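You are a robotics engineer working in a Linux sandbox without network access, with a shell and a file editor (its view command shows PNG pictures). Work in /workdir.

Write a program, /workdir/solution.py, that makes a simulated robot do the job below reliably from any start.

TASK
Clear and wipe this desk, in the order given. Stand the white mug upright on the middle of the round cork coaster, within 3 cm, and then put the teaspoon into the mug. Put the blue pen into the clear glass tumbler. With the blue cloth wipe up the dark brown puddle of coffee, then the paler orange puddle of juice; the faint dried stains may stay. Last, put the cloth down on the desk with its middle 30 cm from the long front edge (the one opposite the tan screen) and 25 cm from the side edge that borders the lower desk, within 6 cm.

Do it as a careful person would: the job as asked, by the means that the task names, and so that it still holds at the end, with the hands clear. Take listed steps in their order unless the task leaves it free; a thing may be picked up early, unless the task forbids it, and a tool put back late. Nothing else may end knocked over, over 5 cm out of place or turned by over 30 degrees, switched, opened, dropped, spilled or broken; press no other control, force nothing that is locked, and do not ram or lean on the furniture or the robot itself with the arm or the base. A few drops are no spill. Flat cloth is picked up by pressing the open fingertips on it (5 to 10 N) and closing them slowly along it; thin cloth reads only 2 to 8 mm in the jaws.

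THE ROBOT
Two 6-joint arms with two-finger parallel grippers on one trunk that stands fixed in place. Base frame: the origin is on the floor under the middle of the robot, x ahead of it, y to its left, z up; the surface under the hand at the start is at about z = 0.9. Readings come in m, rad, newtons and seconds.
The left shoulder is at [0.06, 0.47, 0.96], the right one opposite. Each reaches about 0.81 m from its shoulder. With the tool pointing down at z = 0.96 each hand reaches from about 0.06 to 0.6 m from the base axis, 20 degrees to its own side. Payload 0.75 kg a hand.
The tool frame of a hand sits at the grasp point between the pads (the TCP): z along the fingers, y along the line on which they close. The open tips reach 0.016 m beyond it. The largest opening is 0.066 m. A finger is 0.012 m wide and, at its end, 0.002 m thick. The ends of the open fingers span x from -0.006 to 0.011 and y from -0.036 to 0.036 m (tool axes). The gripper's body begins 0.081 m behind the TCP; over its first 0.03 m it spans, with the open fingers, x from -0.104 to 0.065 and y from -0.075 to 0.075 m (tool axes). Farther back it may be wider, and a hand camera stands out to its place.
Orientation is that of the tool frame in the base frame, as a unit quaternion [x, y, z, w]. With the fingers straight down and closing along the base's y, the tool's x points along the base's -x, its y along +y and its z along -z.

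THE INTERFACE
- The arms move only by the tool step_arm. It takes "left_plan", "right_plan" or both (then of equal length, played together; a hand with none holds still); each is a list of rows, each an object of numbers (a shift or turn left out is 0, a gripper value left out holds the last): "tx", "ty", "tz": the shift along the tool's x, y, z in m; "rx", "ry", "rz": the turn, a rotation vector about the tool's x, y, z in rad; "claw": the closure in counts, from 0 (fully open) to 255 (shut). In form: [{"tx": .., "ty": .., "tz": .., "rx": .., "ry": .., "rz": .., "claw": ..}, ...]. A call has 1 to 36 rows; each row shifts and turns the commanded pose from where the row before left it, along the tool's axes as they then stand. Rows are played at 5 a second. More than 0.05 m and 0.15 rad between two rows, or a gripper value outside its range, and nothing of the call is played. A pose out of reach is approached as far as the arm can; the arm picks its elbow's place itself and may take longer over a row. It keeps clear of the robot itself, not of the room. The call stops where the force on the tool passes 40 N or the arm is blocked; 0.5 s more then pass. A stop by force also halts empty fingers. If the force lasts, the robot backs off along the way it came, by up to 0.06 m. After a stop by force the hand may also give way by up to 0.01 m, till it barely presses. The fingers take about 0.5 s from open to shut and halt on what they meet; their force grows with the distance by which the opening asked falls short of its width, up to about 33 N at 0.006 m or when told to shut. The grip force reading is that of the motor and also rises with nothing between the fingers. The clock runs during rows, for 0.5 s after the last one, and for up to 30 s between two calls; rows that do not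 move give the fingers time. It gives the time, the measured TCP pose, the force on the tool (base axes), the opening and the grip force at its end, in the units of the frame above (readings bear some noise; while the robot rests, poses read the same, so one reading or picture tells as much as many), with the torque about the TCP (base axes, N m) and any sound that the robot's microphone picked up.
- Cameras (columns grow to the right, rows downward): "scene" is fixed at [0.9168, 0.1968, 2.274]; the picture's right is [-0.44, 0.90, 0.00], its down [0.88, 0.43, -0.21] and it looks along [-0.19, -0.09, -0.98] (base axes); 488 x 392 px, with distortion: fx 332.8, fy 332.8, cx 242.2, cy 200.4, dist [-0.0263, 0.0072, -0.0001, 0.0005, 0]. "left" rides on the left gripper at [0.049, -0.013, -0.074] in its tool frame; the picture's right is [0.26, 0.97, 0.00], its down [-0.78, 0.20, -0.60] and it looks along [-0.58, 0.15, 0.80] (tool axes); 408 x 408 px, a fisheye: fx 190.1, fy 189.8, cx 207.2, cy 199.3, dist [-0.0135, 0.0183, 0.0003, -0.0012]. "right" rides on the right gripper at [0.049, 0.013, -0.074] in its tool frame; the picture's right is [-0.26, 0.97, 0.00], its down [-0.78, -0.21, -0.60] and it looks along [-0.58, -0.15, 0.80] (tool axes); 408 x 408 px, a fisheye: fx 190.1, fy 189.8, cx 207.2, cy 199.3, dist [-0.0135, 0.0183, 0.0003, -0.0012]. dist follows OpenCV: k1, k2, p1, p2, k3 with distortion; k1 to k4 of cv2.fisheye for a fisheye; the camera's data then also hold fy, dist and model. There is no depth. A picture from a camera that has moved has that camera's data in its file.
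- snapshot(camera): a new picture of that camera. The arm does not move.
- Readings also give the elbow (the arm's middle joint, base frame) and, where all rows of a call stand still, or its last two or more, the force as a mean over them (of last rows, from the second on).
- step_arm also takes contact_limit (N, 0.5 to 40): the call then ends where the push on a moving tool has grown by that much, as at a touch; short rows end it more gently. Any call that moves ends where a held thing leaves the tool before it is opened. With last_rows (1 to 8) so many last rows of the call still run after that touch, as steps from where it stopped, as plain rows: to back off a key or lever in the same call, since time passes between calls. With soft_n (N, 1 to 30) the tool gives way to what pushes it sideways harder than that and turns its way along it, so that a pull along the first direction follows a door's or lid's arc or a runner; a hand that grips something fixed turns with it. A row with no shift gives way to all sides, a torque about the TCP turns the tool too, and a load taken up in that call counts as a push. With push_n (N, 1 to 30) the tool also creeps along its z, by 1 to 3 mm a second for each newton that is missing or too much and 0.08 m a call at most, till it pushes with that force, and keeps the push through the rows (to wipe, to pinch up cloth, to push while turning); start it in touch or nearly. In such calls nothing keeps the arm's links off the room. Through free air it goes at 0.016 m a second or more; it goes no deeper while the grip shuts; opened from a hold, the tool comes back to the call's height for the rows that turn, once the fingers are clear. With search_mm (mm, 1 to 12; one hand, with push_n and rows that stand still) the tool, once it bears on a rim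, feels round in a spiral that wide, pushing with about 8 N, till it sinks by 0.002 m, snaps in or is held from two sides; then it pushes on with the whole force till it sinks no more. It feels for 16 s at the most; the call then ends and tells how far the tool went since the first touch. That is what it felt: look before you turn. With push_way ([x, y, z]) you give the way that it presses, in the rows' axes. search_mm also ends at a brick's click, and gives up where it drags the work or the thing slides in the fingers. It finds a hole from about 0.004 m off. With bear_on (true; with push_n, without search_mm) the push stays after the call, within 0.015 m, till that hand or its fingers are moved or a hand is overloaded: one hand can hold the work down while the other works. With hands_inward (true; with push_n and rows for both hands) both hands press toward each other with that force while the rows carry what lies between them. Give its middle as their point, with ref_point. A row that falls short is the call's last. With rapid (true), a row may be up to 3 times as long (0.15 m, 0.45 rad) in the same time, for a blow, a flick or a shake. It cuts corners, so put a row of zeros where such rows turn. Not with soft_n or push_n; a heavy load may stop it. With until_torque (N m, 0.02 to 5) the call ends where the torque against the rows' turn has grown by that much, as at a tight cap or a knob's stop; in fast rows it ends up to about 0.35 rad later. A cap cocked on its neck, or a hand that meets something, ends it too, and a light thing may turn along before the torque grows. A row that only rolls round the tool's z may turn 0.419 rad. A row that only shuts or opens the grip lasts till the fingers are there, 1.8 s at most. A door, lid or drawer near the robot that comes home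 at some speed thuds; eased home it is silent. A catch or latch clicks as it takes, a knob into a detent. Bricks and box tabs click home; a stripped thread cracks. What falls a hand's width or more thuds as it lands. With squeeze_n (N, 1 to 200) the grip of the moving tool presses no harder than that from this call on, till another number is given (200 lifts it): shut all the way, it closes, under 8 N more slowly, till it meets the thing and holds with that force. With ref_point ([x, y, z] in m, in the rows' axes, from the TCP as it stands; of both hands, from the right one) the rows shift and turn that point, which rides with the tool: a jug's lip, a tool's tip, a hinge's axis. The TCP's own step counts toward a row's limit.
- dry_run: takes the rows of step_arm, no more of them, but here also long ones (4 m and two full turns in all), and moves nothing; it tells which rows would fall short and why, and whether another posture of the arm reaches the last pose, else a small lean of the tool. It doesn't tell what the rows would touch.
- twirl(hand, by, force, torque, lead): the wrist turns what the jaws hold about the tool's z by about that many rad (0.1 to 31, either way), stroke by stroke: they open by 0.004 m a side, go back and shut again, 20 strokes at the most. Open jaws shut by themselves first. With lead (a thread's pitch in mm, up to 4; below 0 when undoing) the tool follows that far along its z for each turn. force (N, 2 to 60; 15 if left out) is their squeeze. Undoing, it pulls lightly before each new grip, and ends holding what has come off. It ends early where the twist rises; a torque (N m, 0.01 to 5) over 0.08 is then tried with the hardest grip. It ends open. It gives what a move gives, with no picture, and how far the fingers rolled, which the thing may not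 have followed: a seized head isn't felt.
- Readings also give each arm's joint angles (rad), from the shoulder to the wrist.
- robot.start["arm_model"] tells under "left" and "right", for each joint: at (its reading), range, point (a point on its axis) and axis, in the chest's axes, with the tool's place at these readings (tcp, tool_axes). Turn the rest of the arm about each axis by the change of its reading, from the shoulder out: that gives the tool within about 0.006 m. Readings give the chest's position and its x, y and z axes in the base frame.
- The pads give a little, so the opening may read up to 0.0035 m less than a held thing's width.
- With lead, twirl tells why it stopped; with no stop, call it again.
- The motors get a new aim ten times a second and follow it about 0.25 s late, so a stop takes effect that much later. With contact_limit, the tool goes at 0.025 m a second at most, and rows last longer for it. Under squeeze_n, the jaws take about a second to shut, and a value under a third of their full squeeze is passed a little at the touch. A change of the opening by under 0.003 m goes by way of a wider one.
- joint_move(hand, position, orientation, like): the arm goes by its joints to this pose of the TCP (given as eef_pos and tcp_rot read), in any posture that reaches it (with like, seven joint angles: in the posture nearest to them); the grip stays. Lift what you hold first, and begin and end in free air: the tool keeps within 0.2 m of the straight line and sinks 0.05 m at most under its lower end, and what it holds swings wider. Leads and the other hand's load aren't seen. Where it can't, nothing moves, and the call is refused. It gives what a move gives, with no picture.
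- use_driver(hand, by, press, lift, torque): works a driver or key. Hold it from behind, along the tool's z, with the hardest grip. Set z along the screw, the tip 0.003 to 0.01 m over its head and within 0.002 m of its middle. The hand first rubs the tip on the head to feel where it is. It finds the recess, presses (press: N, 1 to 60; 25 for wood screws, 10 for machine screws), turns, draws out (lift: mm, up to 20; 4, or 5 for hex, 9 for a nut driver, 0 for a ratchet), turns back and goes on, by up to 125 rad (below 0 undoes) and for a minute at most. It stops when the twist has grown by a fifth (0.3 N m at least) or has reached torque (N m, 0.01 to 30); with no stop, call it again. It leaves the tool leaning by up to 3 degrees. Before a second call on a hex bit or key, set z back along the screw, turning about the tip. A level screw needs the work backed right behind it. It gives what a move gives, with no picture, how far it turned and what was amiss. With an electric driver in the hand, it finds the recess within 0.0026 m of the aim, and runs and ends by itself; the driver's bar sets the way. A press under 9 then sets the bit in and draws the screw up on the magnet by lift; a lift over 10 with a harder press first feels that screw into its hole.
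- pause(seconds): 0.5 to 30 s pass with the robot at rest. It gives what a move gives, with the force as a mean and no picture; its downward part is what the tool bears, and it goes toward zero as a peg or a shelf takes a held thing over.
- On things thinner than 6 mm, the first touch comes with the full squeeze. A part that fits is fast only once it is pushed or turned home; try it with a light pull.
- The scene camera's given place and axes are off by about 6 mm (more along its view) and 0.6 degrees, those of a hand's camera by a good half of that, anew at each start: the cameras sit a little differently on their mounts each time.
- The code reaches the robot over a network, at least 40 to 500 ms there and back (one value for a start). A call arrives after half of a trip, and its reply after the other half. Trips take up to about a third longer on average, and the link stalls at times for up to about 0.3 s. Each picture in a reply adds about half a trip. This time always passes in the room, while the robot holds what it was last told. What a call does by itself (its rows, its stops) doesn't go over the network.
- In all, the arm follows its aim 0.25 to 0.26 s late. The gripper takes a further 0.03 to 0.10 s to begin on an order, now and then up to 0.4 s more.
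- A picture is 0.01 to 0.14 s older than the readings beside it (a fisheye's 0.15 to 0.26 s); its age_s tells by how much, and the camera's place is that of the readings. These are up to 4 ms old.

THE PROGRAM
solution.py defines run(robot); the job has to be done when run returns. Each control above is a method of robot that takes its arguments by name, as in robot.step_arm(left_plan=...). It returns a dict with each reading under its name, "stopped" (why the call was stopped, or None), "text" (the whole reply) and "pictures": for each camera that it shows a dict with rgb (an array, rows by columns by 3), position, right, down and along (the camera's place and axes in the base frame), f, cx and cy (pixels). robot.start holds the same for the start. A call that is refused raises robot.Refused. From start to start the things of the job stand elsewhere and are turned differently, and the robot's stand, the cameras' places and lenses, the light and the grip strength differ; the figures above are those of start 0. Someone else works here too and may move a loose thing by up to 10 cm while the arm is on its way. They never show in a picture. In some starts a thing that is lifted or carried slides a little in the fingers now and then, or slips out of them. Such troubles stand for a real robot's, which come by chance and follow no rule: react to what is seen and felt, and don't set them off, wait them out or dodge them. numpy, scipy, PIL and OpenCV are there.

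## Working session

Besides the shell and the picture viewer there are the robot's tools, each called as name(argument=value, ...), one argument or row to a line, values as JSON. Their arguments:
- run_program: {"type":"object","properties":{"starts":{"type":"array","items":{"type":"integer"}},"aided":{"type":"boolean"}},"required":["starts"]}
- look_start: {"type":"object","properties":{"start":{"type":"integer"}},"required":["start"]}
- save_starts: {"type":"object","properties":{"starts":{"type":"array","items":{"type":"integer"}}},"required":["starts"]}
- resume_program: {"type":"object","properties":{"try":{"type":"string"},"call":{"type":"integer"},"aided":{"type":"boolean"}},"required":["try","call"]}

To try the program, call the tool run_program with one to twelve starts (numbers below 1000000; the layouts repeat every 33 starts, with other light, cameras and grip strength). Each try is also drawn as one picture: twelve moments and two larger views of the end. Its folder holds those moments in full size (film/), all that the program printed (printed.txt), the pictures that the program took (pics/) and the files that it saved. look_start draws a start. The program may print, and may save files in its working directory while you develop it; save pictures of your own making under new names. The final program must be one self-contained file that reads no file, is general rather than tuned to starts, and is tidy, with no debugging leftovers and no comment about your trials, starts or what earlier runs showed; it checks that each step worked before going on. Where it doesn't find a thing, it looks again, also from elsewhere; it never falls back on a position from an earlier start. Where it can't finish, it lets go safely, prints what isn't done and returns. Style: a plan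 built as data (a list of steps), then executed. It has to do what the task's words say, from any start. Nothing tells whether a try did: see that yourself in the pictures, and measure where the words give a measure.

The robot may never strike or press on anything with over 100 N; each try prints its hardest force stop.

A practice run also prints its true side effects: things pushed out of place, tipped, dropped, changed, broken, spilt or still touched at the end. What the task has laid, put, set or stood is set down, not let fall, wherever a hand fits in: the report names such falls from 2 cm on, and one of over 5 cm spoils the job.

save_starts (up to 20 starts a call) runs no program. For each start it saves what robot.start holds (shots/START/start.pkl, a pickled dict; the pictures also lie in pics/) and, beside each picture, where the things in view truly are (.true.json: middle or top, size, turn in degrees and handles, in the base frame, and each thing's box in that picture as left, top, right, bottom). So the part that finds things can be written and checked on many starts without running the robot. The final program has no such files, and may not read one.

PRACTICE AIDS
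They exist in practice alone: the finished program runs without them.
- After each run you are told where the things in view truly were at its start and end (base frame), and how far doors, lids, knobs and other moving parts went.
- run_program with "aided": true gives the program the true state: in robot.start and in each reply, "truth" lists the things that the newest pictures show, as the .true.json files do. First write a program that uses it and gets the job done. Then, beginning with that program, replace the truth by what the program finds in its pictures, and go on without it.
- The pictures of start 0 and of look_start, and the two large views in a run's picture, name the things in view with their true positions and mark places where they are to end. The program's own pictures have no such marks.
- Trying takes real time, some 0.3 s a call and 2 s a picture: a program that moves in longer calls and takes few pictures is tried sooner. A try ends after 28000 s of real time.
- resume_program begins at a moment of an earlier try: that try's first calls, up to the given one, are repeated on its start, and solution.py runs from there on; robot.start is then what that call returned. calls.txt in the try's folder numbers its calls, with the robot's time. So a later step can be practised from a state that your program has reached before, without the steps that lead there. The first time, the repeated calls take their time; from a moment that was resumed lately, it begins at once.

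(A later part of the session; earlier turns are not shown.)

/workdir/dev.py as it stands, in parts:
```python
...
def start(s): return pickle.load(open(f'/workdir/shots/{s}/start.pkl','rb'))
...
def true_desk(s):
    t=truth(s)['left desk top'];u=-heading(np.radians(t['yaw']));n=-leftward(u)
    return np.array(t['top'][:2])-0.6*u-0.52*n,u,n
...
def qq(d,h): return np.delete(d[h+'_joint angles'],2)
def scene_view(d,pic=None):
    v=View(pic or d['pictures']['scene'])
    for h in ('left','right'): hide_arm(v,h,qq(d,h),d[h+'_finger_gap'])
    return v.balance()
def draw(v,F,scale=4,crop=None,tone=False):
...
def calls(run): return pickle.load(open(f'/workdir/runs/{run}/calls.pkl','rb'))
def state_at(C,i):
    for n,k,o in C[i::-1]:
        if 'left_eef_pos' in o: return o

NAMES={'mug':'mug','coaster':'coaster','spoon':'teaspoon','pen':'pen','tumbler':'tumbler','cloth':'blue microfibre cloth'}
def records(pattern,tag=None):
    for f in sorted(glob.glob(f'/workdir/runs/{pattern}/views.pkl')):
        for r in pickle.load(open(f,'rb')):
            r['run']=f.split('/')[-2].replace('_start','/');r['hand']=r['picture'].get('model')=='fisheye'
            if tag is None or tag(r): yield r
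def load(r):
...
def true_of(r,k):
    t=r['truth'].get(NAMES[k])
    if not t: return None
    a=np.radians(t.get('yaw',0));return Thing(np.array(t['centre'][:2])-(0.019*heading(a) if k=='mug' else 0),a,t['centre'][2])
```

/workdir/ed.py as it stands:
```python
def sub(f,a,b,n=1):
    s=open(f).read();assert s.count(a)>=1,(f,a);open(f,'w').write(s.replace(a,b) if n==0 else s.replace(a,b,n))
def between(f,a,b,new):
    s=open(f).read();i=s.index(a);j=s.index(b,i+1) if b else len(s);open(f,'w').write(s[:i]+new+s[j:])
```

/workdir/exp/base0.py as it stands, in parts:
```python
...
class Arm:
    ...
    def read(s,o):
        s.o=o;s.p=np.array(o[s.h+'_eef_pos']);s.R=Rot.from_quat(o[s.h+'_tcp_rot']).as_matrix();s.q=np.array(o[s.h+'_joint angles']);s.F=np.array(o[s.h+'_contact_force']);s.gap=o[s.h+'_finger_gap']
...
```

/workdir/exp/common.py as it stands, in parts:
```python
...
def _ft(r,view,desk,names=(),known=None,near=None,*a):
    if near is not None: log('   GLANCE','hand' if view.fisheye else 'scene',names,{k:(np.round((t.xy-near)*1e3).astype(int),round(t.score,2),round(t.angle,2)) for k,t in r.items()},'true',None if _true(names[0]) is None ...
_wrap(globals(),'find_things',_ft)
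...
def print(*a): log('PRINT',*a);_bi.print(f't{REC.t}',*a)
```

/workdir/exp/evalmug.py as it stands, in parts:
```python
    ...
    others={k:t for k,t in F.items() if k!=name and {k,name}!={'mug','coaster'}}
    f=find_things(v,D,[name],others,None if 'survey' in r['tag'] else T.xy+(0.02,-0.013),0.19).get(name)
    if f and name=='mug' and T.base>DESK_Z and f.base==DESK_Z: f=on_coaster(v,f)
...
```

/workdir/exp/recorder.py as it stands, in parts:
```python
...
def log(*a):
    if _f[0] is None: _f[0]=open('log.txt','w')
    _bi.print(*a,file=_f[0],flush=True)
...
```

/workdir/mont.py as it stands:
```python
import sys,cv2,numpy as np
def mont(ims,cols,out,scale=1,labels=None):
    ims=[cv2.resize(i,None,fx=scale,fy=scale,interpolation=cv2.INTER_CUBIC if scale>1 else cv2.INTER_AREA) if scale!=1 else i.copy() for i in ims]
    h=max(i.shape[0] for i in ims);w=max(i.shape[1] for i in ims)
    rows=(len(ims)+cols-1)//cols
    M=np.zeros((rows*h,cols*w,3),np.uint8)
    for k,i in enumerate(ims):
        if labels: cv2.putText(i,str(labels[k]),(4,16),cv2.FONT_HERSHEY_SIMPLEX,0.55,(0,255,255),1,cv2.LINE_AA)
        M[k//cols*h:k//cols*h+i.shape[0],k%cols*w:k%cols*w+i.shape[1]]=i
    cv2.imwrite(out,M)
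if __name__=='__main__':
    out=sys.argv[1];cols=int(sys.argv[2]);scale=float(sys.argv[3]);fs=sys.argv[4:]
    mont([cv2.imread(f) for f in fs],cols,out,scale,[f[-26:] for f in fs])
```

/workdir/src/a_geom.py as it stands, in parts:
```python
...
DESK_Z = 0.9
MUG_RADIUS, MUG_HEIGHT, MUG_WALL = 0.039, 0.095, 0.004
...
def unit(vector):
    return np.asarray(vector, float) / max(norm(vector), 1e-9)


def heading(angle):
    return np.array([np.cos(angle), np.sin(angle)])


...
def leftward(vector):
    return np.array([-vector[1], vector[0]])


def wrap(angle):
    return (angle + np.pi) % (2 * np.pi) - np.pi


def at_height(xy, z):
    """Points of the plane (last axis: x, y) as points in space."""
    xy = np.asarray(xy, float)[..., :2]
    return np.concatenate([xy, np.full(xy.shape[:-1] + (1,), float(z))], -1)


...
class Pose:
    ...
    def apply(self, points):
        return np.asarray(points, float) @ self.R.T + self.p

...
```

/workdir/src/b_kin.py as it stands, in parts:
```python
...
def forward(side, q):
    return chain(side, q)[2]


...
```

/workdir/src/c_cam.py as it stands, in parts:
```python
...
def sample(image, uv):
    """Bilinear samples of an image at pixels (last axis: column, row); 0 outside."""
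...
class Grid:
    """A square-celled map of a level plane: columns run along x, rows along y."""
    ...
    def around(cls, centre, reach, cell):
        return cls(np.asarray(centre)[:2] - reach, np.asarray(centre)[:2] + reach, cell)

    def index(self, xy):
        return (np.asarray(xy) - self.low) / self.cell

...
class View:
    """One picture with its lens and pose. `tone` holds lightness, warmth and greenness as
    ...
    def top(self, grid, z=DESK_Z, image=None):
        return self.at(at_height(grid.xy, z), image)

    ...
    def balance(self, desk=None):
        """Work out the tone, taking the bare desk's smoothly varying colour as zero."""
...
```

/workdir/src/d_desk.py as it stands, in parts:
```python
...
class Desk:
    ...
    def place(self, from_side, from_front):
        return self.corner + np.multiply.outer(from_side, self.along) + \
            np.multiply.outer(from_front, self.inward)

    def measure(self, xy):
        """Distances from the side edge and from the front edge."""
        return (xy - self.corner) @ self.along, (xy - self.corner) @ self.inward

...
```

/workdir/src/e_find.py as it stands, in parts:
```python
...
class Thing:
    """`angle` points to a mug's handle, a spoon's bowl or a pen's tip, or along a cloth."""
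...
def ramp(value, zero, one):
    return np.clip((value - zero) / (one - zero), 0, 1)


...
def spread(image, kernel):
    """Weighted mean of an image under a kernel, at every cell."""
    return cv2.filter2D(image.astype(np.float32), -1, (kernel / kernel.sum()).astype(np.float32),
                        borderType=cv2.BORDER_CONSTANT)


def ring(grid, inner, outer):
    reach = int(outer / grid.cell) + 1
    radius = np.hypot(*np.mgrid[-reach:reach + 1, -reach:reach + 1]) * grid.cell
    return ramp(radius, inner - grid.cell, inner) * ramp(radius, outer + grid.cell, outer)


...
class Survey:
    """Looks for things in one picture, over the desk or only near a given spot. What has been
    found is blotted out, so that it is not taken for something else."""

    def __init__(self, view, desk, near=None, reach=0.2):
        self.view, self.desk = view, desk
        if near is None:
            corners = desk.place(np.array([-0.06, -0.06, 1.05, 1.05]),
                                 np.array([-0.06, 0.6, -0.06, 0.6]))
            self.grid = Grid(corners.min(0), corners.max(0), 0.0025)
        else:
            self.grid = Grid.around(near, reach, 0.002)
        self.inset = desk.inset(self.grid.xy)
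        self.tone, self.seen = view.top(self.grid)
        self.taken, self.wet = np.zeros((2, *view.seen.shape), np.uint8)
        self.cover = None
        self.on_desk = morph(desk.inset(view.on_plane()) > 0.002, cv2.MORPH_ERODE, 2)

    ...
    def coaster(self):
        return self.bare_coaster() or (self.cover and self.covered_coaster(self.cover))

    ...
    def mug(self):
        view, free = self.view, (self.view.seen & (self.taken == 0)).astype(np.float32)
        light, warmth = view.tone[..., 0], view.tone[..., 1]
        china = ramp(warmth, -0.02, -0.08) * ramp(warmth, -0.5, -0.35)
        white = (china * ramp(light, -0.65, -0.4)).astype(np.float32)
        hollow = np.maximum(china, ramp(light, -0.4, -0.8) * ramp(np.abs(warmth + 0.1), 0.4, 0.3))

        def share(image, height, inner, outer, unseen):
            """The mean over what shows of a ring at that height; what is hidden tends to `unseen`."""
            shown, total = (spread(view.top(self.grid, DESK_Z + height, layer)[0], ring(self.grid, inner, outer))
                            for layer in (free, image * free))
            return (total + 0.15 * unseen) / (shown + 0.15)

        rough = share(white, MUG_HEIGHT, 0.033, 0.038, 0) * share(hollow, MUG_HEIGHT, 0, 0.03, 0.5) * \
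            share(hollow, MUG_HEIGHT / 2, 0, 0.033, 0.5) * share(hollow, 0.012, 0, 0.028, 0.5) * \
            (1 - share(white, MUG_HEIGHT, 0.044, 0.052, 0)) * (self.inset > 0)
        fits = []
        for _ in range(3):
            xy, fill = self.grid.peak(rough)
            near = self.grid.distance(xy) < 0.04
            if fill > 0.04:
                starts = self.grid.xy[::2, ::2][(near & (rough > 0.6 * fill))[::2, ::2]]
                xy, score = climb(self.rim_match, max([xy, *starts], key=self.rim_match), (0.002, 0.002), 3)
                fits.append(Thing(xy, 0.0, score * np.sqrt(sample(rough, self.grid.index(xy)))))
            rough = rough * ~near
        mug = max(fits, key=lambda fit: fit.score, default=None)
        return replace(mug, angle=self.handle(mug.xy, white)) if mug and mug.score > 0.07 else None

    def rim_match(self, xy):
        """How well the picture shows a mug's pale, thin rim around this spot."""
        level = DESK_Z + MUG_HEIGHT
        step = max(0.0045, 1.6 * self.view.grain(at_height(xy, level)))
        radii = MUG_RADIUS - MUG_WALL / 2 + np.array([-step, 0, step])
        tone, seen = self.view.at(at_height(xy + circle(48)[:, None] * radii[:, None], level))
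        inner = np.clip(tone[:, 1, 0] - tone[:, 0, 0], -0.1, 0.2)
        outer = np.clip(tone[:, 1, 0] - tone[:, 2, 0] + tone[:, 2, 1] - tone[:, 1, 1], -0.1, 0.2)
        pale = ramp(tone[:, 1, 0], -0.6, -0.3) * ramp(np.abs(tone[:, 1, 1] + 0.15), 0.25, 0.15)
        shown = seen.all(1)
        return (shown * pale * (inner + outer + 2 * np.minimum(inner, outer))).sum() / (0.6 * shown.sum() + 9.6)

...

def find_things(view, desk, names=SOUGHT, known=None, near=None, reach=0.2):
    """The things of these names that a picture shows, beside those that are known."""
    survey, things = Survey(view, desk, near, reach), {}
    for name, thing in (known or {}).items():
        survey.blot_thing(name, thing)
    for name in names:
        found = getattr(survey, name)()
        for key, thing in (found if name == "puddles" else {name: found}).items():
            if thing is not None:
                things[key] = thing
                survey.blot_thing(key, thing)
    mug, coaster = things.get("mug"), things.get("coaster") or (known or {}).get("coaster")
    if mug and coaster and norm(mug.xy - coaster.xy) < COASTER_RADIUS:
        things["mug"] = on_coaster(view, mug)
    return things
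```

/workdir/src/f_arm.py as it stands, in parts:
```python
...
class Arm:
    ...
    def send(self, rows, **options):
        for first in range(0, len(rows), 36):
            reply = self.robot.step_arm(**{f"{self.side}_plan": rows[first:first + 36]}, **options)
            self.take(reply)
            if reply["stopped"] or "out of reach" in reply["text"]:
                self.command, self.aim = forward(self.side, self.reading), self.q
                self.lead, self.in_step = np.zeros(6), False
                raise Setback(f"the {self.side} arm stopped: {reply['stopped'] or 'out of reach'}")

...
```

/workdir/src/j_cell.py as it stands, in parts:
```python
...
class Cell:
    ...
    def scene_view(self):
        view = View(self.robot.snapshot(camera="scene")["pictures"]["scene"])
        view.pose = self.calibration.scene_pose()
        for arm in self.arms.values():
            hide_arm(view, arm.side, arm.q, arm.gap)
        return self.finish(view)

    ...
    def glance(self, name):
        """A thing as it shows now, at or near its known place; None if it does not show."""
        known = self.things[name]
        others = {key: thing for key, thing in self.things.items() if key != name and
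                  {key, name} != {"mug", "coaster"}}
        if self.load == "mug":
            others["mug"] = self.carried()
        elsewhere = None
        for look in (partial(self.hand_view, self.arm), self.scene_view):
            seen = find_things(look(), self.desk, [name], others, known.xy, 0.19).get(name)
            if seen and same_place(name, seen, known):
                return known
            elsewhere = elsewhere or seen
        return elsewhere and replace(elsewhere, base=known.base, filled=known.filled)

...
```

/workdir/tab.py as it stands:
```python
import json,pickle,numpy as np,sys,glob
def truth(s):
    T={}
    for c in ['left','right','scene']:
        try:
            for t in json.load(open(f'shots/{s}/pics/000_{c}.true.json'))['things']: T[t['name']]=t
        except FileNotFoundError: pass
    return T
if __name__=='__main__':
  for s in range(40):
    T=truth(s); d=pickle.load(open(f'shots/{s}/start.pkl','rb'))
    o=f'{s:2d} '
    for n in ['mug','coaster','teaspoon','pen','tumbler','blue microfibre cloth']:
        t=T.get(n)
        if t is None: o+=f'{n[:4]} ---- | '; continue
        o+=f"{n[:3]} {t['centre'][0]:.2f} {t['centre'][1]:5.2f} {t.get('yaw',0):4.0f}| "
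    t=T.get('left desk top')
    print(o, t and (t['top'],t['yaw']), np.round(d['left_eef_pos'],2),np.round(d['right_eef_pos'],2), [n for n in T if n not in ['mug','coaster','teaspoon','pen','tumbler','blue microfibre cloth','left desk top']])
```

View /workdir/v/a.png

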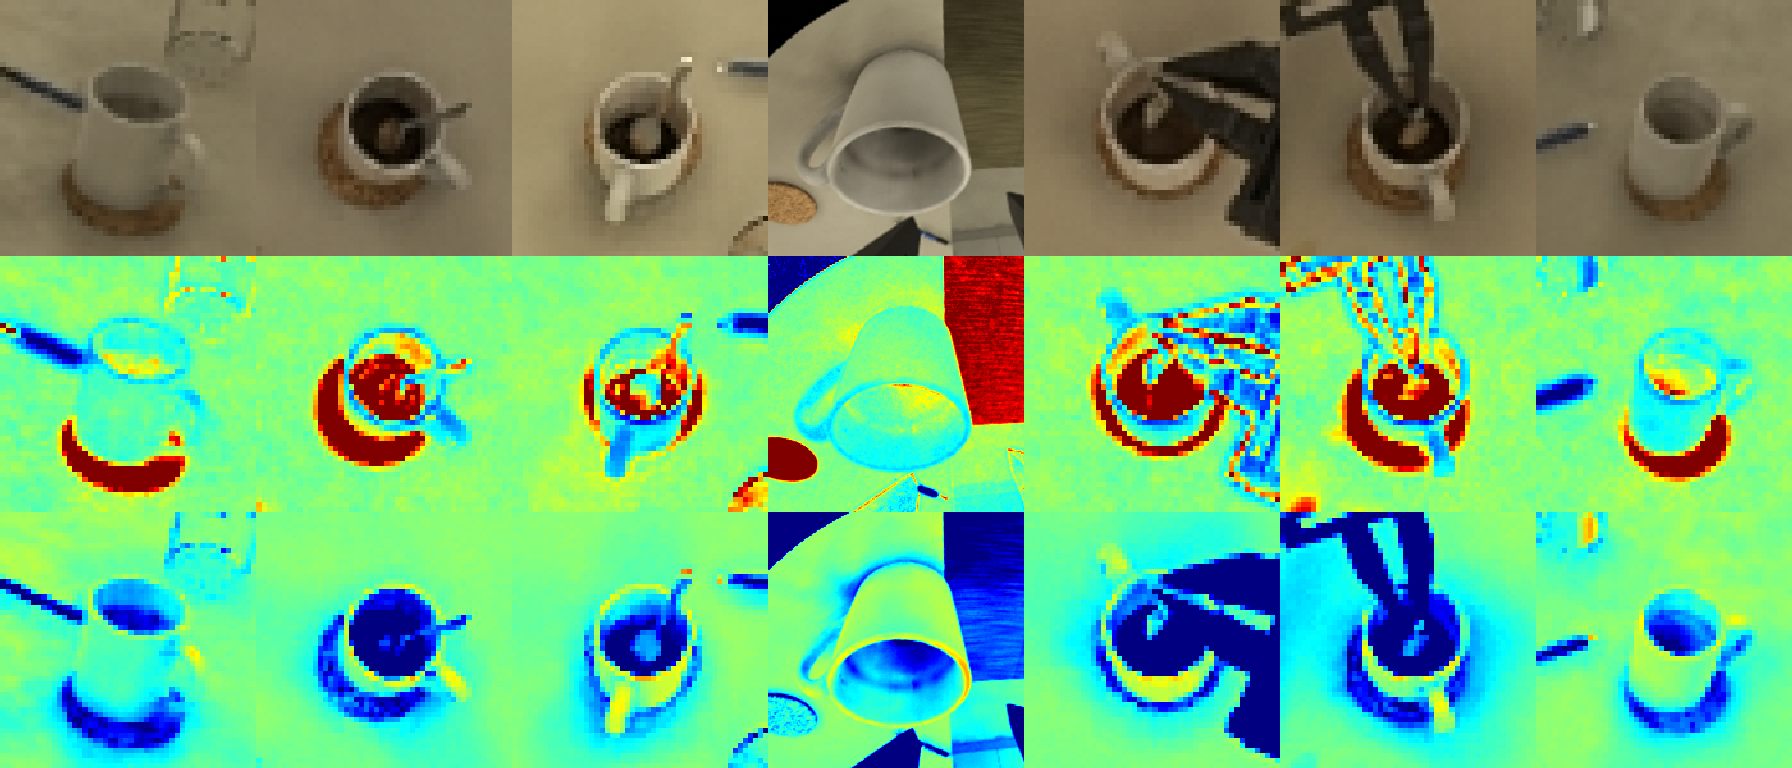

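```bash
cd /workdir && python - <<'E'
from ed import *
between('src/e_find.py','        china = ramp(warmth, -0.02','        fits = []','''        white = (ramp(warmth, -0.015, -0.07) * ramp(warmth, -0.5, -0.35) * ramp(light, -0.6, -0.35)).astype(np.float32)
        shade = ramp(light, 0.1, -0.4) * ramp(warmth, -0.5, -0.35)

        def share(image, inner, outer, unseen):
            """The mean over what shows of a ring at the rim's level; what is hidden tends to `unseen`."""
            shown, total = (spread(view.top(self.grid, DESK_Z + MUG_HEIGHT, layer)[0], ring(self.grid, inner, outer))
                            for layer in (free, image * free))
            return (total + 0.15 * unseen) / (shown + 0.15)

        rough = share(white, 0.034, 0.038, 0) * share(shade, 0, 0.03, 0.5) * (self.inset > 0)
''')
sub('src/e_find.py','score * np.sqrt(sample(rough, self.grid.index(xy)))','score * np.sqrt(fill)')
E
time python exp/evalmug.py '01[35]*' mug
```

```text
('hand', 'full', 'miss') 2
('hand', 'full', 'ok') 44
('hand', 'full', 'wrong') 3
('hand', 'part', 'ok') 21
('hand', 'part', 'wrong') 1
('scene', 'full', 'miss') 11
('scene', 'full', 'ok') 245
('scene', 'full', 'wrong') 4
('scene', 'part', 'ok') 39
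('scene', 'part', 'wrong') 5
hand err [0.0061 0.0086] score [0.11 0.16 0.23 0.33]
scene err [0.0047 0.0093] score [0.15 0.2  0.32 0.42]
real	1m19.305s
user	1m18.573s
sys	0m2.383s
```

View /workdir/v/a.png

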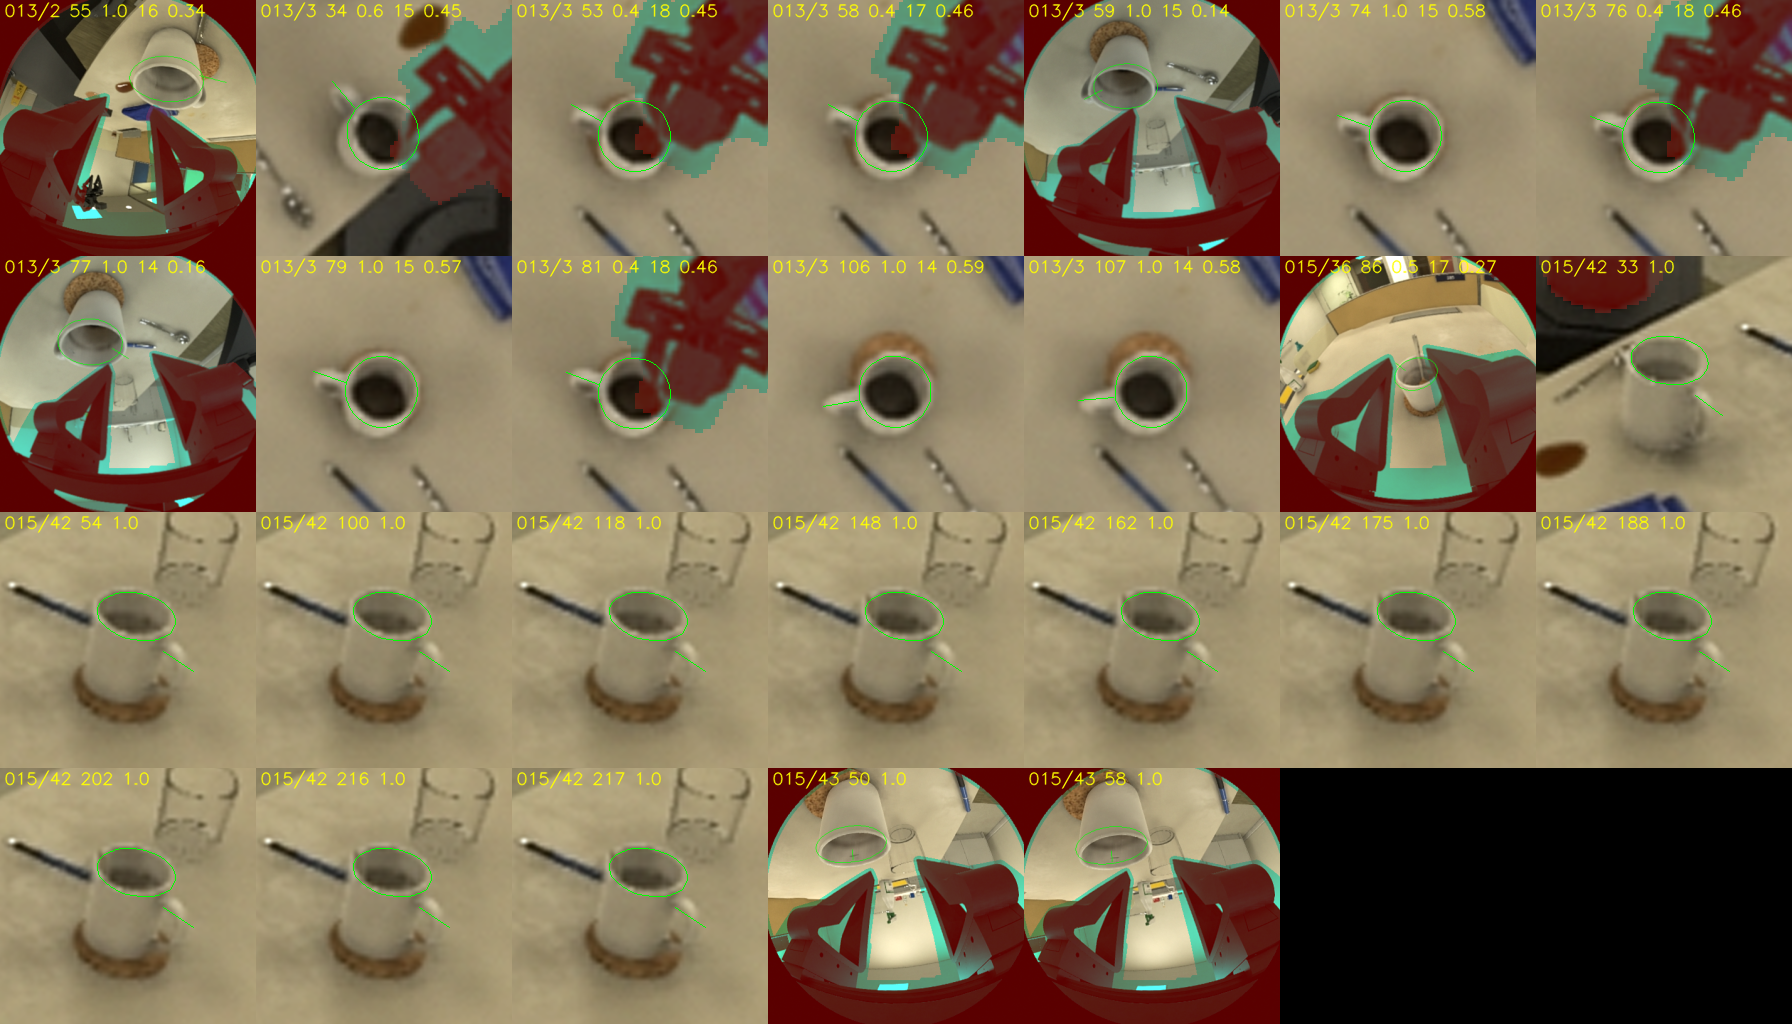

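```bash
cd /workdir && python - <<'E'
from ed import *
f='src/e_find.py'
sub(f,'def __init__(self, view, desk, near=None, reach=0.2):\n        self.view, self.desk = view, desk','def __init__(self, view, desk, near=None):\n        self.view, self.desk, self.base = view, desk, near.base if near else DESK_Z')
sub(f,'Grid.around(near, reach, 0.002)','Grid.around(near.xy, 0.19, 0.002)')
sub(f,'near a given spot','near where a thing was')
sub(f,'view.top(self.grid, DESK_Z + MUG_HEIGHT, layer)','view.top(self.grid, self.base + MUG_HEIGHT, layer)')
sub(f,'fits.append(Thing(xy, 0.0, score * np.sqrt(fill)))','fits.append(Thing(xy, 0.0, score * np.sqrt(fill), base=self.base))')
sub(f,'''around this spot."""
        level = DESK_Z + MUG_HEIGHT''','''around this spot."""
        level = self.base + MUG_HEIGHT''')
sub(f,'known=None, near=None, reach=0.2):','known=None, near=None):')
sub(f,'Survey(view, desk, near, reach), {}','Survey(view, desk, near), {}')
sub(f,'''things.get("mug"), things.get("coaster") or''','''things.get("mug"), things.get("coaster") or''')
sub('exp/evalmug.py',"None if 'survey' in r['tag'] else T.xy+(0.02,-0.013),0.19)","None if 'survey' in r['tag'] else replace(T,xy=T.xy+(0.02,-0.013)))")
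sub('src/j_cell.py','others, known.xy, 0.19)','others, known)')
sub('exp/common.py',"    if near is not None: log(","    near=near and near.xy\n    if near is not None: log(")
E
cat > exp/t.py <<'E'
exec(open('/workdir/dev.py').read())
c0=climb
def climb(*a):
    r=c0(*a);print('   ',r);return r
p0=Grid.peak
def pk(s,x):
    r=p0(s,x);print('peak',r);return r
Grid.peak=pk
for r in records('015_start42',lambda r:r['call'] in(33,54)):
    v,D,F=load(r);T=true_of(r,'mug');print(T.xy)
    print(list(find_things(v,D,['cloth','mug'])))
E
python exp/t.py
```

```text
[0.4056 0.5526]
peak (array([-0.1927,  0.9626]), 0.6018940210342407)
    (array([-0.1702,  0.9766]), np.float64(0.019725868478417397))
peak (array([-0.1552,  0.9301]), 0.5256415605545044)
    (array([-0.1282,  0.9266]), np.float64(0.012498017555723589))
peak (array([-0.1627,  0.9901]), 0.4993881285190582)
    (array([-0.1507,  0.9926]), np.float64(0.09369298194845518))
['cloth']
[0.3736 0.7536]
peak (array([-0.1827,  0.9676]), 0.6184070706367493)
    (array([-0.1507,  0.9926]), np.float64(0.08180337647596995))
peak (array([-0.1477,  0.9201]), 0.5219221711158752)
    (array([-0.1532,  0.9086]), np.float64(0.024769144753615063))
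peak (array([-0.1552,  0.9976]), 0.45824164152145386)
    (array([-0.1507,  0.9926]), np.float64(0.08180337647596995))
['cloth']
```

```bash
cd /workdir && python - <<'E'
from ed import *
f='src/e_find.py'
sub(f,'''        rough = share(white, 0.034, 0.038, 0) * share(shade, 0, 0.03, 0.5) * (self.inset > 0)
        fits = []
        for _ in range(3):''','''        rough = (share(white, 0.034, 0.038, 0) - 0.6 * share(white, 0.045, 0.051, 0)) * \\
            share(shade, 0, 0.03, 0.5) * (self.inset > 0)
        fits = []
        for _ in range(6):''')
E
time python exp/evalmug.py '01[35]*' mug; cat exp/evalscene.py
```

```text
('hand', 'full', 'ok') 49
('hand', 'part', 'ok') 22
('scene', 'full', 'ok') 256
('scene', 'full', 'wrong') 4
('scene', 'part', 'ok') 39
('scene', 'part', 'wrong') 5
hand err [0.0049 0.0099] score [0.1  0.26 0.38 0.49]
scene err [0.0048 0.0081] score [0.13 0.16 0.3  0.39]
exec(open('dev.py').read())
E={};t0=time.time()
for s in ALL:
    D=start(s);v=View(D['pictures']['scene']).balance();c,u,n=true_desk(s);T=truth(s)
    # stand-in desk: true one, shifted by the coaster's apparent offset
    d=Desk(c,u);co=Survey(v,d).coaster();off=co.xy-T['coaster']['centre'][:2];d=Desk(c+off,u)
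    v=scene_view(D).balance(d);F=find_things(v,d)
    for k,tn in [('mug','mug'),('pen','pen'),('spoon','teaspoon'),('tumbler','tumbler'),('cloth','blue microfibre cloth'),('coffee',0),('juice',0)]:
        if k not in F:
            if k not in('juice','cloth'): print(s,k,'missing')
            continue
        if not tn: E.setdefault(k,[]).append([*np.array(d.measure(F[k].xy))*1e3,F[k].area*1e4,0]);continue
        t=T[tn];xy=np.array(t['centre'][:2]);yaw=np.radians(t.get('yaw',0))
        if k=='mug': xy=xy-0.019*heading(yaw)
        e=F[k].xy-off-xy;e=np.array([e@heading(yaw),e@leftward(heading(yaw))])*1e3;a=np.degrees(wrap(F[k].angle-yaw)) if k in('mug','pen','spoon') else 0
        E.setdefault(k,[]).append([*e,a,F[k].score])
        if k!='cloth' and (norm(e)>8 or abs(a)>15): print(s,k,e.round(),round(a),round(F[k].score,2))
print((time.time()-t0)/len(ALL))
for k,e in E.items(): e=np.array(e);print(k,len(e),'med',np.median(e,0).round(2),'std',e.std(0).round(2),'minscore',np.sort(e[:,3])[:4].round(2))
real	1m30.773s
user	1m29.660s
sys	0m3.132s
```

```bash
cd /workdir && python - <<'E'
from ed import *
sub('exp/evalscene.py',"    for k,tn in [","""    G=find_things(v,d,['mug','pen','spoon','tumbler'],F)
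    if G: print(s,'FALSE',{k:(round(t.score,2),np.round(d.measure(t.xy),2)) for k,t in G.items()})
    for k,tn in [""")
E
time python exp/evalscene.py
```

```text
0 FALSE {'mug': (np.float64(0.07), array([0.03, 0.1 ])), 'tumbler': (0.47, array([0.35, 0.1 ]))}
1 FALSE {'tumbler': (0.3, array([0.35, 0.05]))}
2 FALSE {'mug': (np.float64(0.14), array([0.11, 0.02])), 'tumbler': (0.48, array([0.35, 0.11]))}
3 FALSE {'mug': (np.float64(0.15), array([0.33, 0.05])), 'tumbler': (0.5, array([0.36, 0.06]))}
4 FALSE {'tumbler': (0.31, array([0.35, 0.18]))}
4 pen [16.  3.] 0 0.57
5 FALSE {'tumbler': (0.38, array([0.34, 0.11]))}
6 FALSE {'mug': (np.float64(0.07), array([0.1 , 0.25])), 'tumbler': (0.5, array([0.36, 0.05]))}
7 FALSE {'tumbler': (0.44, array([0.35, 0.13]))}
8 FALSE {'tumbler': (0.32, array([0.33, 0.06]))}
9 FALSE {'tumbler': (0.32, array([0.25, 0.12]))}
10 FALSE {'tumbler': (0.45, array([0.09, 0.09]))}
10 pen [10.  2.] -1 0.57
11 FALSE {'tumbler': (0.39, array([0.11, 0.35]))}
11 spoon [-13.  -2.] 0 0.81
12 FALSE {'mug': (np.float64(0.16), array([0.32, 0.05])), 'tumbler': (0.29, array([0.09, 0.06]))}
13 FALSE {'mug': (np.float64(0.11), array([0.04, 0.1 ])), 'tumbler': (0.36, array([0.4, 0.2]))}
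14 FALSE {'tumbler': (0.32, array([0.35, 0.19]))}
15 FALSE {'tumbler': (0.25, array([0.4, 0.1]))}
16 FALSE {'tumbler': (0.37, array([0.35, 0.19]))}
17 FALSE {'tumbler': (0.46, array([0.1 , 0.28]))}
17 mug [3. 2.] 45 0.57
18 FALSE {'tumbler': (0.37, array([0.4 , 0.05]))}
19 FALSE {'mug': (np.float64(0.09), array([0.07, 0.24])), 'tumbler': (0.41, array([0.1 , 0.07]))}
20 FALSE {'mug': (np.float64(0.09), array([0.31, 0.15])), 'tumbler': (0.26, array([0.33, 0.2 ]))}
20 mug [ 6. -3.] -170 0.14
22 FALSE {'pen': (np.float32(0.57), array([0.07, 0.28])), 'tumbler': (0.31, array([0.09, 0.23]))}
22 pen [10.  1.] 0 0.63
23 FALSE {'tumbler': (0.27, array([0.39, 0.09]))}
24 FALSE {'tumbler': (0.58, array([0.3 , 0.16]))}
25 FALSE {'tumbler': (0.31, array([0.31, 0.09]))}
25 spoon [-17.   2.] 0 0.53
26 FALSE {'mug': (np.float64(0.09), array([0.03, 0.09])), 'tumbler': (0.44, array([0.35, 0.11]))}
27 FALSE {'tumbler': (0.48, array([0.34, 0.11]))}
28 FALSE {'tumbler': (0.35, array([0.39, 0.13]))}
29 FALSE {'mug': (np.float64(0.09), array([0.03, 0.15])), 'tumbler': (0.41, array([0.36, 0.07]))}
30 FALSE {'tumbler': (0.46, array([0.35, 0.05]))}
31 FALSE {'mug': (np.float64(0.08), array([0.29, 0.08])), 'tumbler': (0.4, array([0.33, 0.11]))}
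32 FALSE {'mug': (np.float64(0.08), array([0.04, 0.13])), 'tumbler': (0.42, array([0.36, 0.15]))}
33 FALSE {'mug': (np.float64(0.13), array([0.29, 0.08])), 'tumbler': (0.48, array([0.34, 0.11]))}
34 FALSE {'mug': (np.float64(0.14), array([0.08, 0.24])), 'tumbler': (0.44, array([0.09, 0.09]))}
35 FALSE {'mug': (np.float64(0.17), array([0.35, 0.07])), 'tumbler': (0.42, array([0.1 , 0.28]))}
36 FALSE {'tumbler': (0.48, array([0.37, 0.1 ]))}
37 FALSE {'tumbler': (0.43, array([0.35, 0.16]))}
37 pen [12.  1.] 0 0.65
38 FALSE {'mug': (np.float64(0.09), array([0.31, 0.08])), 'tumbler': (0.42, array([0.31, 0.13]))}
40 FALSE {'mug': (np.float64(0.08), array([0.18, 0.01])), 'tumbler': (0.52, array([0.29, 0.17]))}
42 FALSE {'mug': (np.float64(0.07), array([1.02, 0.51])), 'spoon': (np.float32(0.49), array([0.28, 0.04])), 'tumbler': (0.36, array([0.09, 0.34]))}
42 spoon [ 399. -103.] -148 0.53
43 FALSE {'spoon': (np.float32(0.49), array([0.15, 0.32])), 'tumbler': (0.55, array([0.31, 0.16]))}
43 pen [13. -1.] 0 0.67
44 FALSE {'mug': (np.float64(0.11), array([0.05, 0.28])), 'tumbler': (0.39, array([0.37, 0.04]))}
44 spoon [-9.  2.] 2 0.8
45 FALSE {'mug': (np.float64(0.2), array([0.32, 0.05])), 'tumbler': (0.41, array([0.36, 0.06]))}
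46 FALSE {'mug': (np.float64(0.07), array([0.03, 0.08])), 'tumbler': (0.38, array([0.39, 0.22]))}
46 pen [10. -1.] 1 0.55
47 FALSE {'tumbler': (0.35, array([0.33, 0.21]))}
48 FALSE {'mug': (np.float64(0.09), array([0.1 , 0.24])), 'tumbler': (0.32, array([0.37, 0.08]))}
49 FALSE {'tumbler': (0.31, array([0.34, 0.2 ]))}
50 FALSE {'tumbler': (0.28, array([0.35, 0.1 ]))}
50 mug [3. 0.] 45 0.52
51 FALSE {'tumbler': (0.3, array([0.39, 0.05]))}
52 FALSE {'tumbler': (0.37, array([0.36, 0.06]))}
53 FALSE {'tumbler': (0.26, array([0.09, 0.29]))}
53 mug [ 6. -0.] -160 0.19
53 pen [ 8. -1.] 1 0.55
54 FALSE {'mug': (np.float64(0.15), array([0.31, 0.09])), 'tumbler': (0.27, array([0.12, 0.01]))}
54 mug [11.  1.] 0 0.31
55 FALSE {'mug': (np.float64(0.22), array([0.36, 0.05])), 'tumbler': (0.34, array([0.09, 0.08]))}
56 FALSE {'tumbler': (0.38, array([0.39, 0.07]))}
56 pen [12. -1.] 1 0.75
57 FALSE {'tumbler': (0.43, array([0.33, 0.14]))}
58 FALSE {'mug': (np.float64(0.08), array([0.02, 0.07]))}
59 FALSE {'mug': (np.float64(0.08), array([0.03, 0.14]))}
60 FALSE {'mug': (np.float64(0.1), array([0.04, 0.13])), 'tumbler': (0.39, array([0.36, 0.12]))}
61 FALSE {'mug': (np.float64(0.08), array([0.71, 0.11])), 'tumbler': (0.53, array([0.38, 0.11]))}
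62 FALSE {'mug': (np.float64(0.07), array([0.03, 0.11])), 'tumbler': (0.45, array([0.38, 0.08]))}
63 FALSE {'tumbler': (0.41, array([0.38, 0.05]))}
64 FALSE {'tumbler': (0.42, array([0.33, 0.12]))}
65 FALSE {'tumbler': (0.33, array([0.35, 0.11]))}
68 FALSE {'tumbler': (0.31, array([0.4, 0.1]))}
71 FALSE {'tumbler': (0.56, array([0.16, 0.29]))}
75 FALSE {'tumbler': (0.34, array([0.38, 0.17]))}
90 FALSE {'tumbler': (0.39, array([0.19, 0.3 ]))}
90 mug [2. 4.] -115 0.23
98 FALSE {'mug': (np.float64(0.07), array([0.16, 0.11])), 'pen': (np.float32(0.6), array([0.09, 0.29])), 'spoon': (np.float32(0.62), array([0.53, 0.13])), 'tumbler': (0.48, array([0.31, 0.13]))}
98 pen [ 191. -413.] 57 0.76
104 FALSE {'tumbler': (0.31, array([0.36, 0.1 ]))}
108 FALSE {'spoon': (np.float32(0.42), array([1.  , 0.45])), 'tumbler': (0.35, array([0.41, 0.12]))}
123 FALSE {'mug': (np.float64(0.17), array([0.3 , 0.11])), 'tumbler': (0.34, array([0.32, 0.16]))}
124 FALSE {'mug': (np.float64(0.13), array([0.29, 0.05])), 'tumbler': (0.37, array([0.32, 0.07]))}
124 spoon [-13.  -1.] 0 0.58
137 FALSE {'tumbler': (0.51, array([0.34, 0.08]))}
141 FALSE {'tumbler': (0.43, array([0.05, 0.3 ]))}
156 FALSE {'tumbler': (0.43, array([0.33, 0.15]))}
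174 FALSE {'tumbler': (0.33, array([0.24, 0.13]))}
189 FALSE {'tumbler': (0.47, array([0.36, 0.13]))}
2.45426969230175
mug 80 med [ 0.93  0.51 -0.    0.4 ] std [ 2.56  2.29 29.56  0.12] minscore [0.14 0.17 0.19 0.22]
pen 80 med [ 2.49  0.96 -0.01  0.6 ] std [21.23 45.96  6.33  0.11] minscore [0.33 0.36 0.39 0.39]
spoon 80 med [ 0.32 -0.4  -0.01  0.79] std [44.55 11.54 16.52  0.09] minscore [0.49 0.53 0.53 0.58]
tumbler 80 med [-0.24 -0.14  0.    0.78] std [2.04 2.18 0.   0.1 ] minscore [0.45 0.45 0.52 0.55]
cloth 80 med [-1.96  0.25  0.    1.  ] std [12.56  6.71  0.    0.  ] minscore [1. 1. 1. 1.]
coffee 80 med [189.   109.43  16.59   0.  ] std [3.72 2.3  2.58 0.  ] minscore [0. 0. 0. 0.]
juice 69 med [59.92 59.67 15.5   0.  ] std [4.92 3.35 3.24 0.  ] minscore [0. 0. 0. 0.]
real	3m16.767s
user	3m3.774s
sys	0m14.553s
```

```bash
cd /workdir && cat > exp/t.py <<'E'
exec(open('/workdir/dev.py').read())
ims=[];labs=[]
for s in map(int,sys.argv[1:]):
    D=start(s);v=View(D['pictures']['scene']).balance();c,u,n=true_desk(s);T=truth(s)
    d=Desk(c,u);co=Survey(v,d).coaster();off=co.xy-T['coaster']['centre'][:2];d=Desk(c+off,u)
    v=scene_view(D).balance(d);F=find_things(v,d)
    ims.append(draw(v,F,4,(at_height(d.place(0.32,0.15),0.9),70)));labs.append(s)
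mont(ims,3,'v/a.png',1,labs)
E
python exp/t.py 98 22 42 20 53 90
```

```text
(no output)
```

View /workdir/v/a.png

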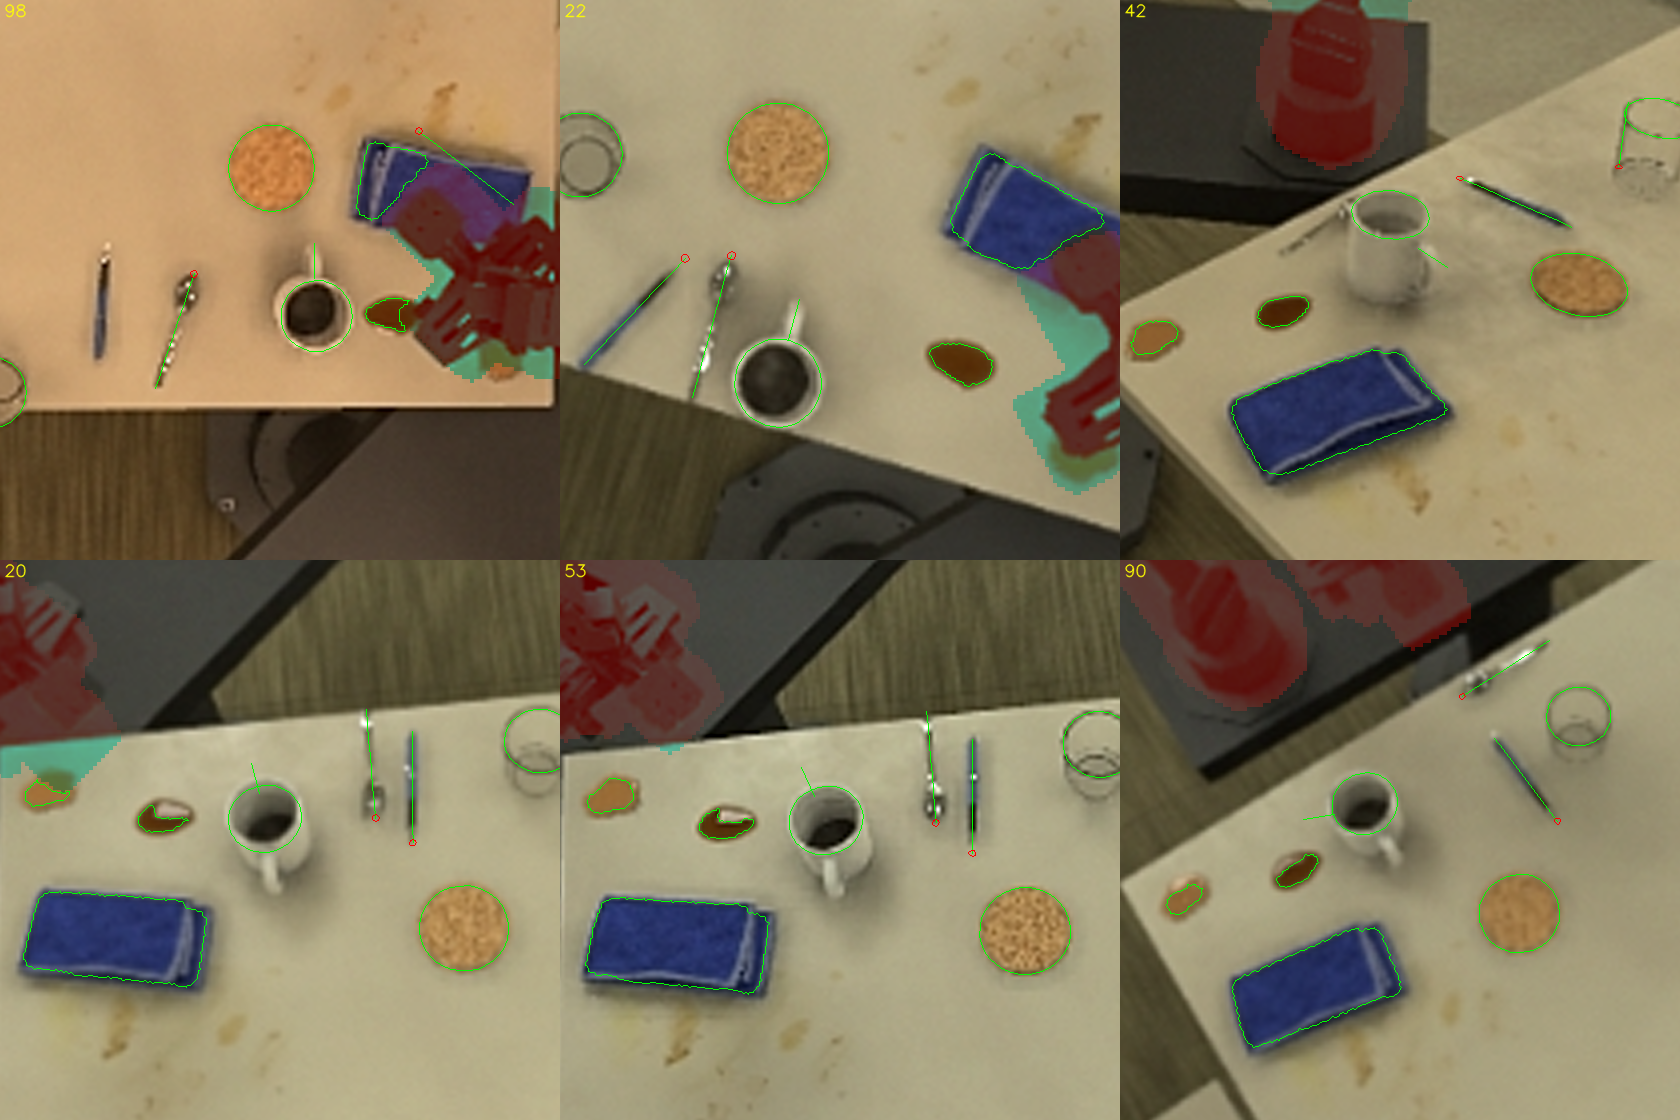

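```bash
cd /workdir && cat > exp/relerr.py <<'E'
"""Where the jaws' middle truly was, against where the scene / the hand glance put the thing (closing direction)."""
exec(open('/workdir/dev.py').read())
R=[]
for r in records(sys.argv[1],lambda r:'reach_for/glance' in r['tag'] and r['hand'] and r.get('name') in('mug','spoon','pen')):
    name=r['name'];v,D,F=load(r);T=true_of(r,name);known=F[name];h=r['grip'][0]
    others={k:t for k,t in F.items() if k!=name and {k,name}!={'mug','coaster'}}
    f=find_things(v,D,[name],others,known).get(name)
    C=calls(r['run'].replace('/','_start'));off=r['arms'][h][0]-qq(state_at(C,r['call']),h)
    j=next((j for j in range(r['call'],min(r['call']+16,len(C))) if C[j][0]=='step_arm' and any(x.get('claw')==255 for x in C[j][1].get(h+'_plan',[]))),None)
    if j is None or f is None or any(C[i][0]=='snapshot' for i in range(r['call']+2,j)) or C[j][2][h+'_finger_gap']<0.003: continue
    t=next((t for t in C[j][2].get('truth') or [] if t['name']==NAMES[name]),None)
    if not t: continue
    tool=forward(h,qq(C[j][2],h)+off);y=unit(tool.R[:2,1]);a=np.radians(t['yaw']);c=np.array(t['centre'][:2]);tip=tool.apply((0.004,0,0.011))[:2]
    if name=='mug':
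        c=c-0.019*heading(a);e=(tip-c)@y;e=e-np.sign(e)*0.037
    else: e=((tip-c)@leftward(heading(a)))*np.sign(y@leftward(heading(a)))
    ang=lambda x:np.degrees(wrap(2*(x.angle-T.angle))/2) if name!='mug' else np.degrees(wrap(x.angle-T.angle))
    R.append((name,(known.xy-T.xy)@y*1e3-e*1e3,(f.xy-T.xy)@y*1e3-e*1e3,(known.xy-T.xy)@leftward(y)*1e3,(f.xy-T.xy)@leftward(y)*1e3,ang(known),ang(f)))
for n in('mug','spoon','pen'):
    A=np.array([x[1:] for x in R if x[0]==n]);print(n,len(A),'across scene/hand, along scene/hand (absolute), angle scene/hand\n  rms',np.sqrt((A**2).mean(0)).round(1),'max',np.abs(A).max(0).round(1),'mean',A.mean(0).round(1))
E
python exp/relerr.py '015*'
```

```text
mug 13 across scene/hand, along scene/hand (absolute), angle scene/hand
  rms [ 3.5  2.7  3.5  4.6 17.8 49.6] max [  7.1   4.6   6.3   7.4  45.  120. ] mean [ 1.8  2.2  0.  -1.1  6.5  8.8]
spoon 22 across scene/hand, along scene/hand (absolute), angle scene/hand
  rms [2.7 2.  4.  5.  2.1 2. ] max [ 5.6  4.1  7.6 12.8  4.6  4.3] mean [ 0.1  0.   0.8  0.8  0.9 -0.1]
pen 14 across scene/hand, along scene/hand (absolute), angle scene/hand
  rms [ 1.6  2.4 12.9  5.   0.7  1.1] max [ 4.3  5.7 26.1 13.5  1.6  2.7] mean [-0.1 -0.7  6.5 -1.4  0.3  0.1]
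```

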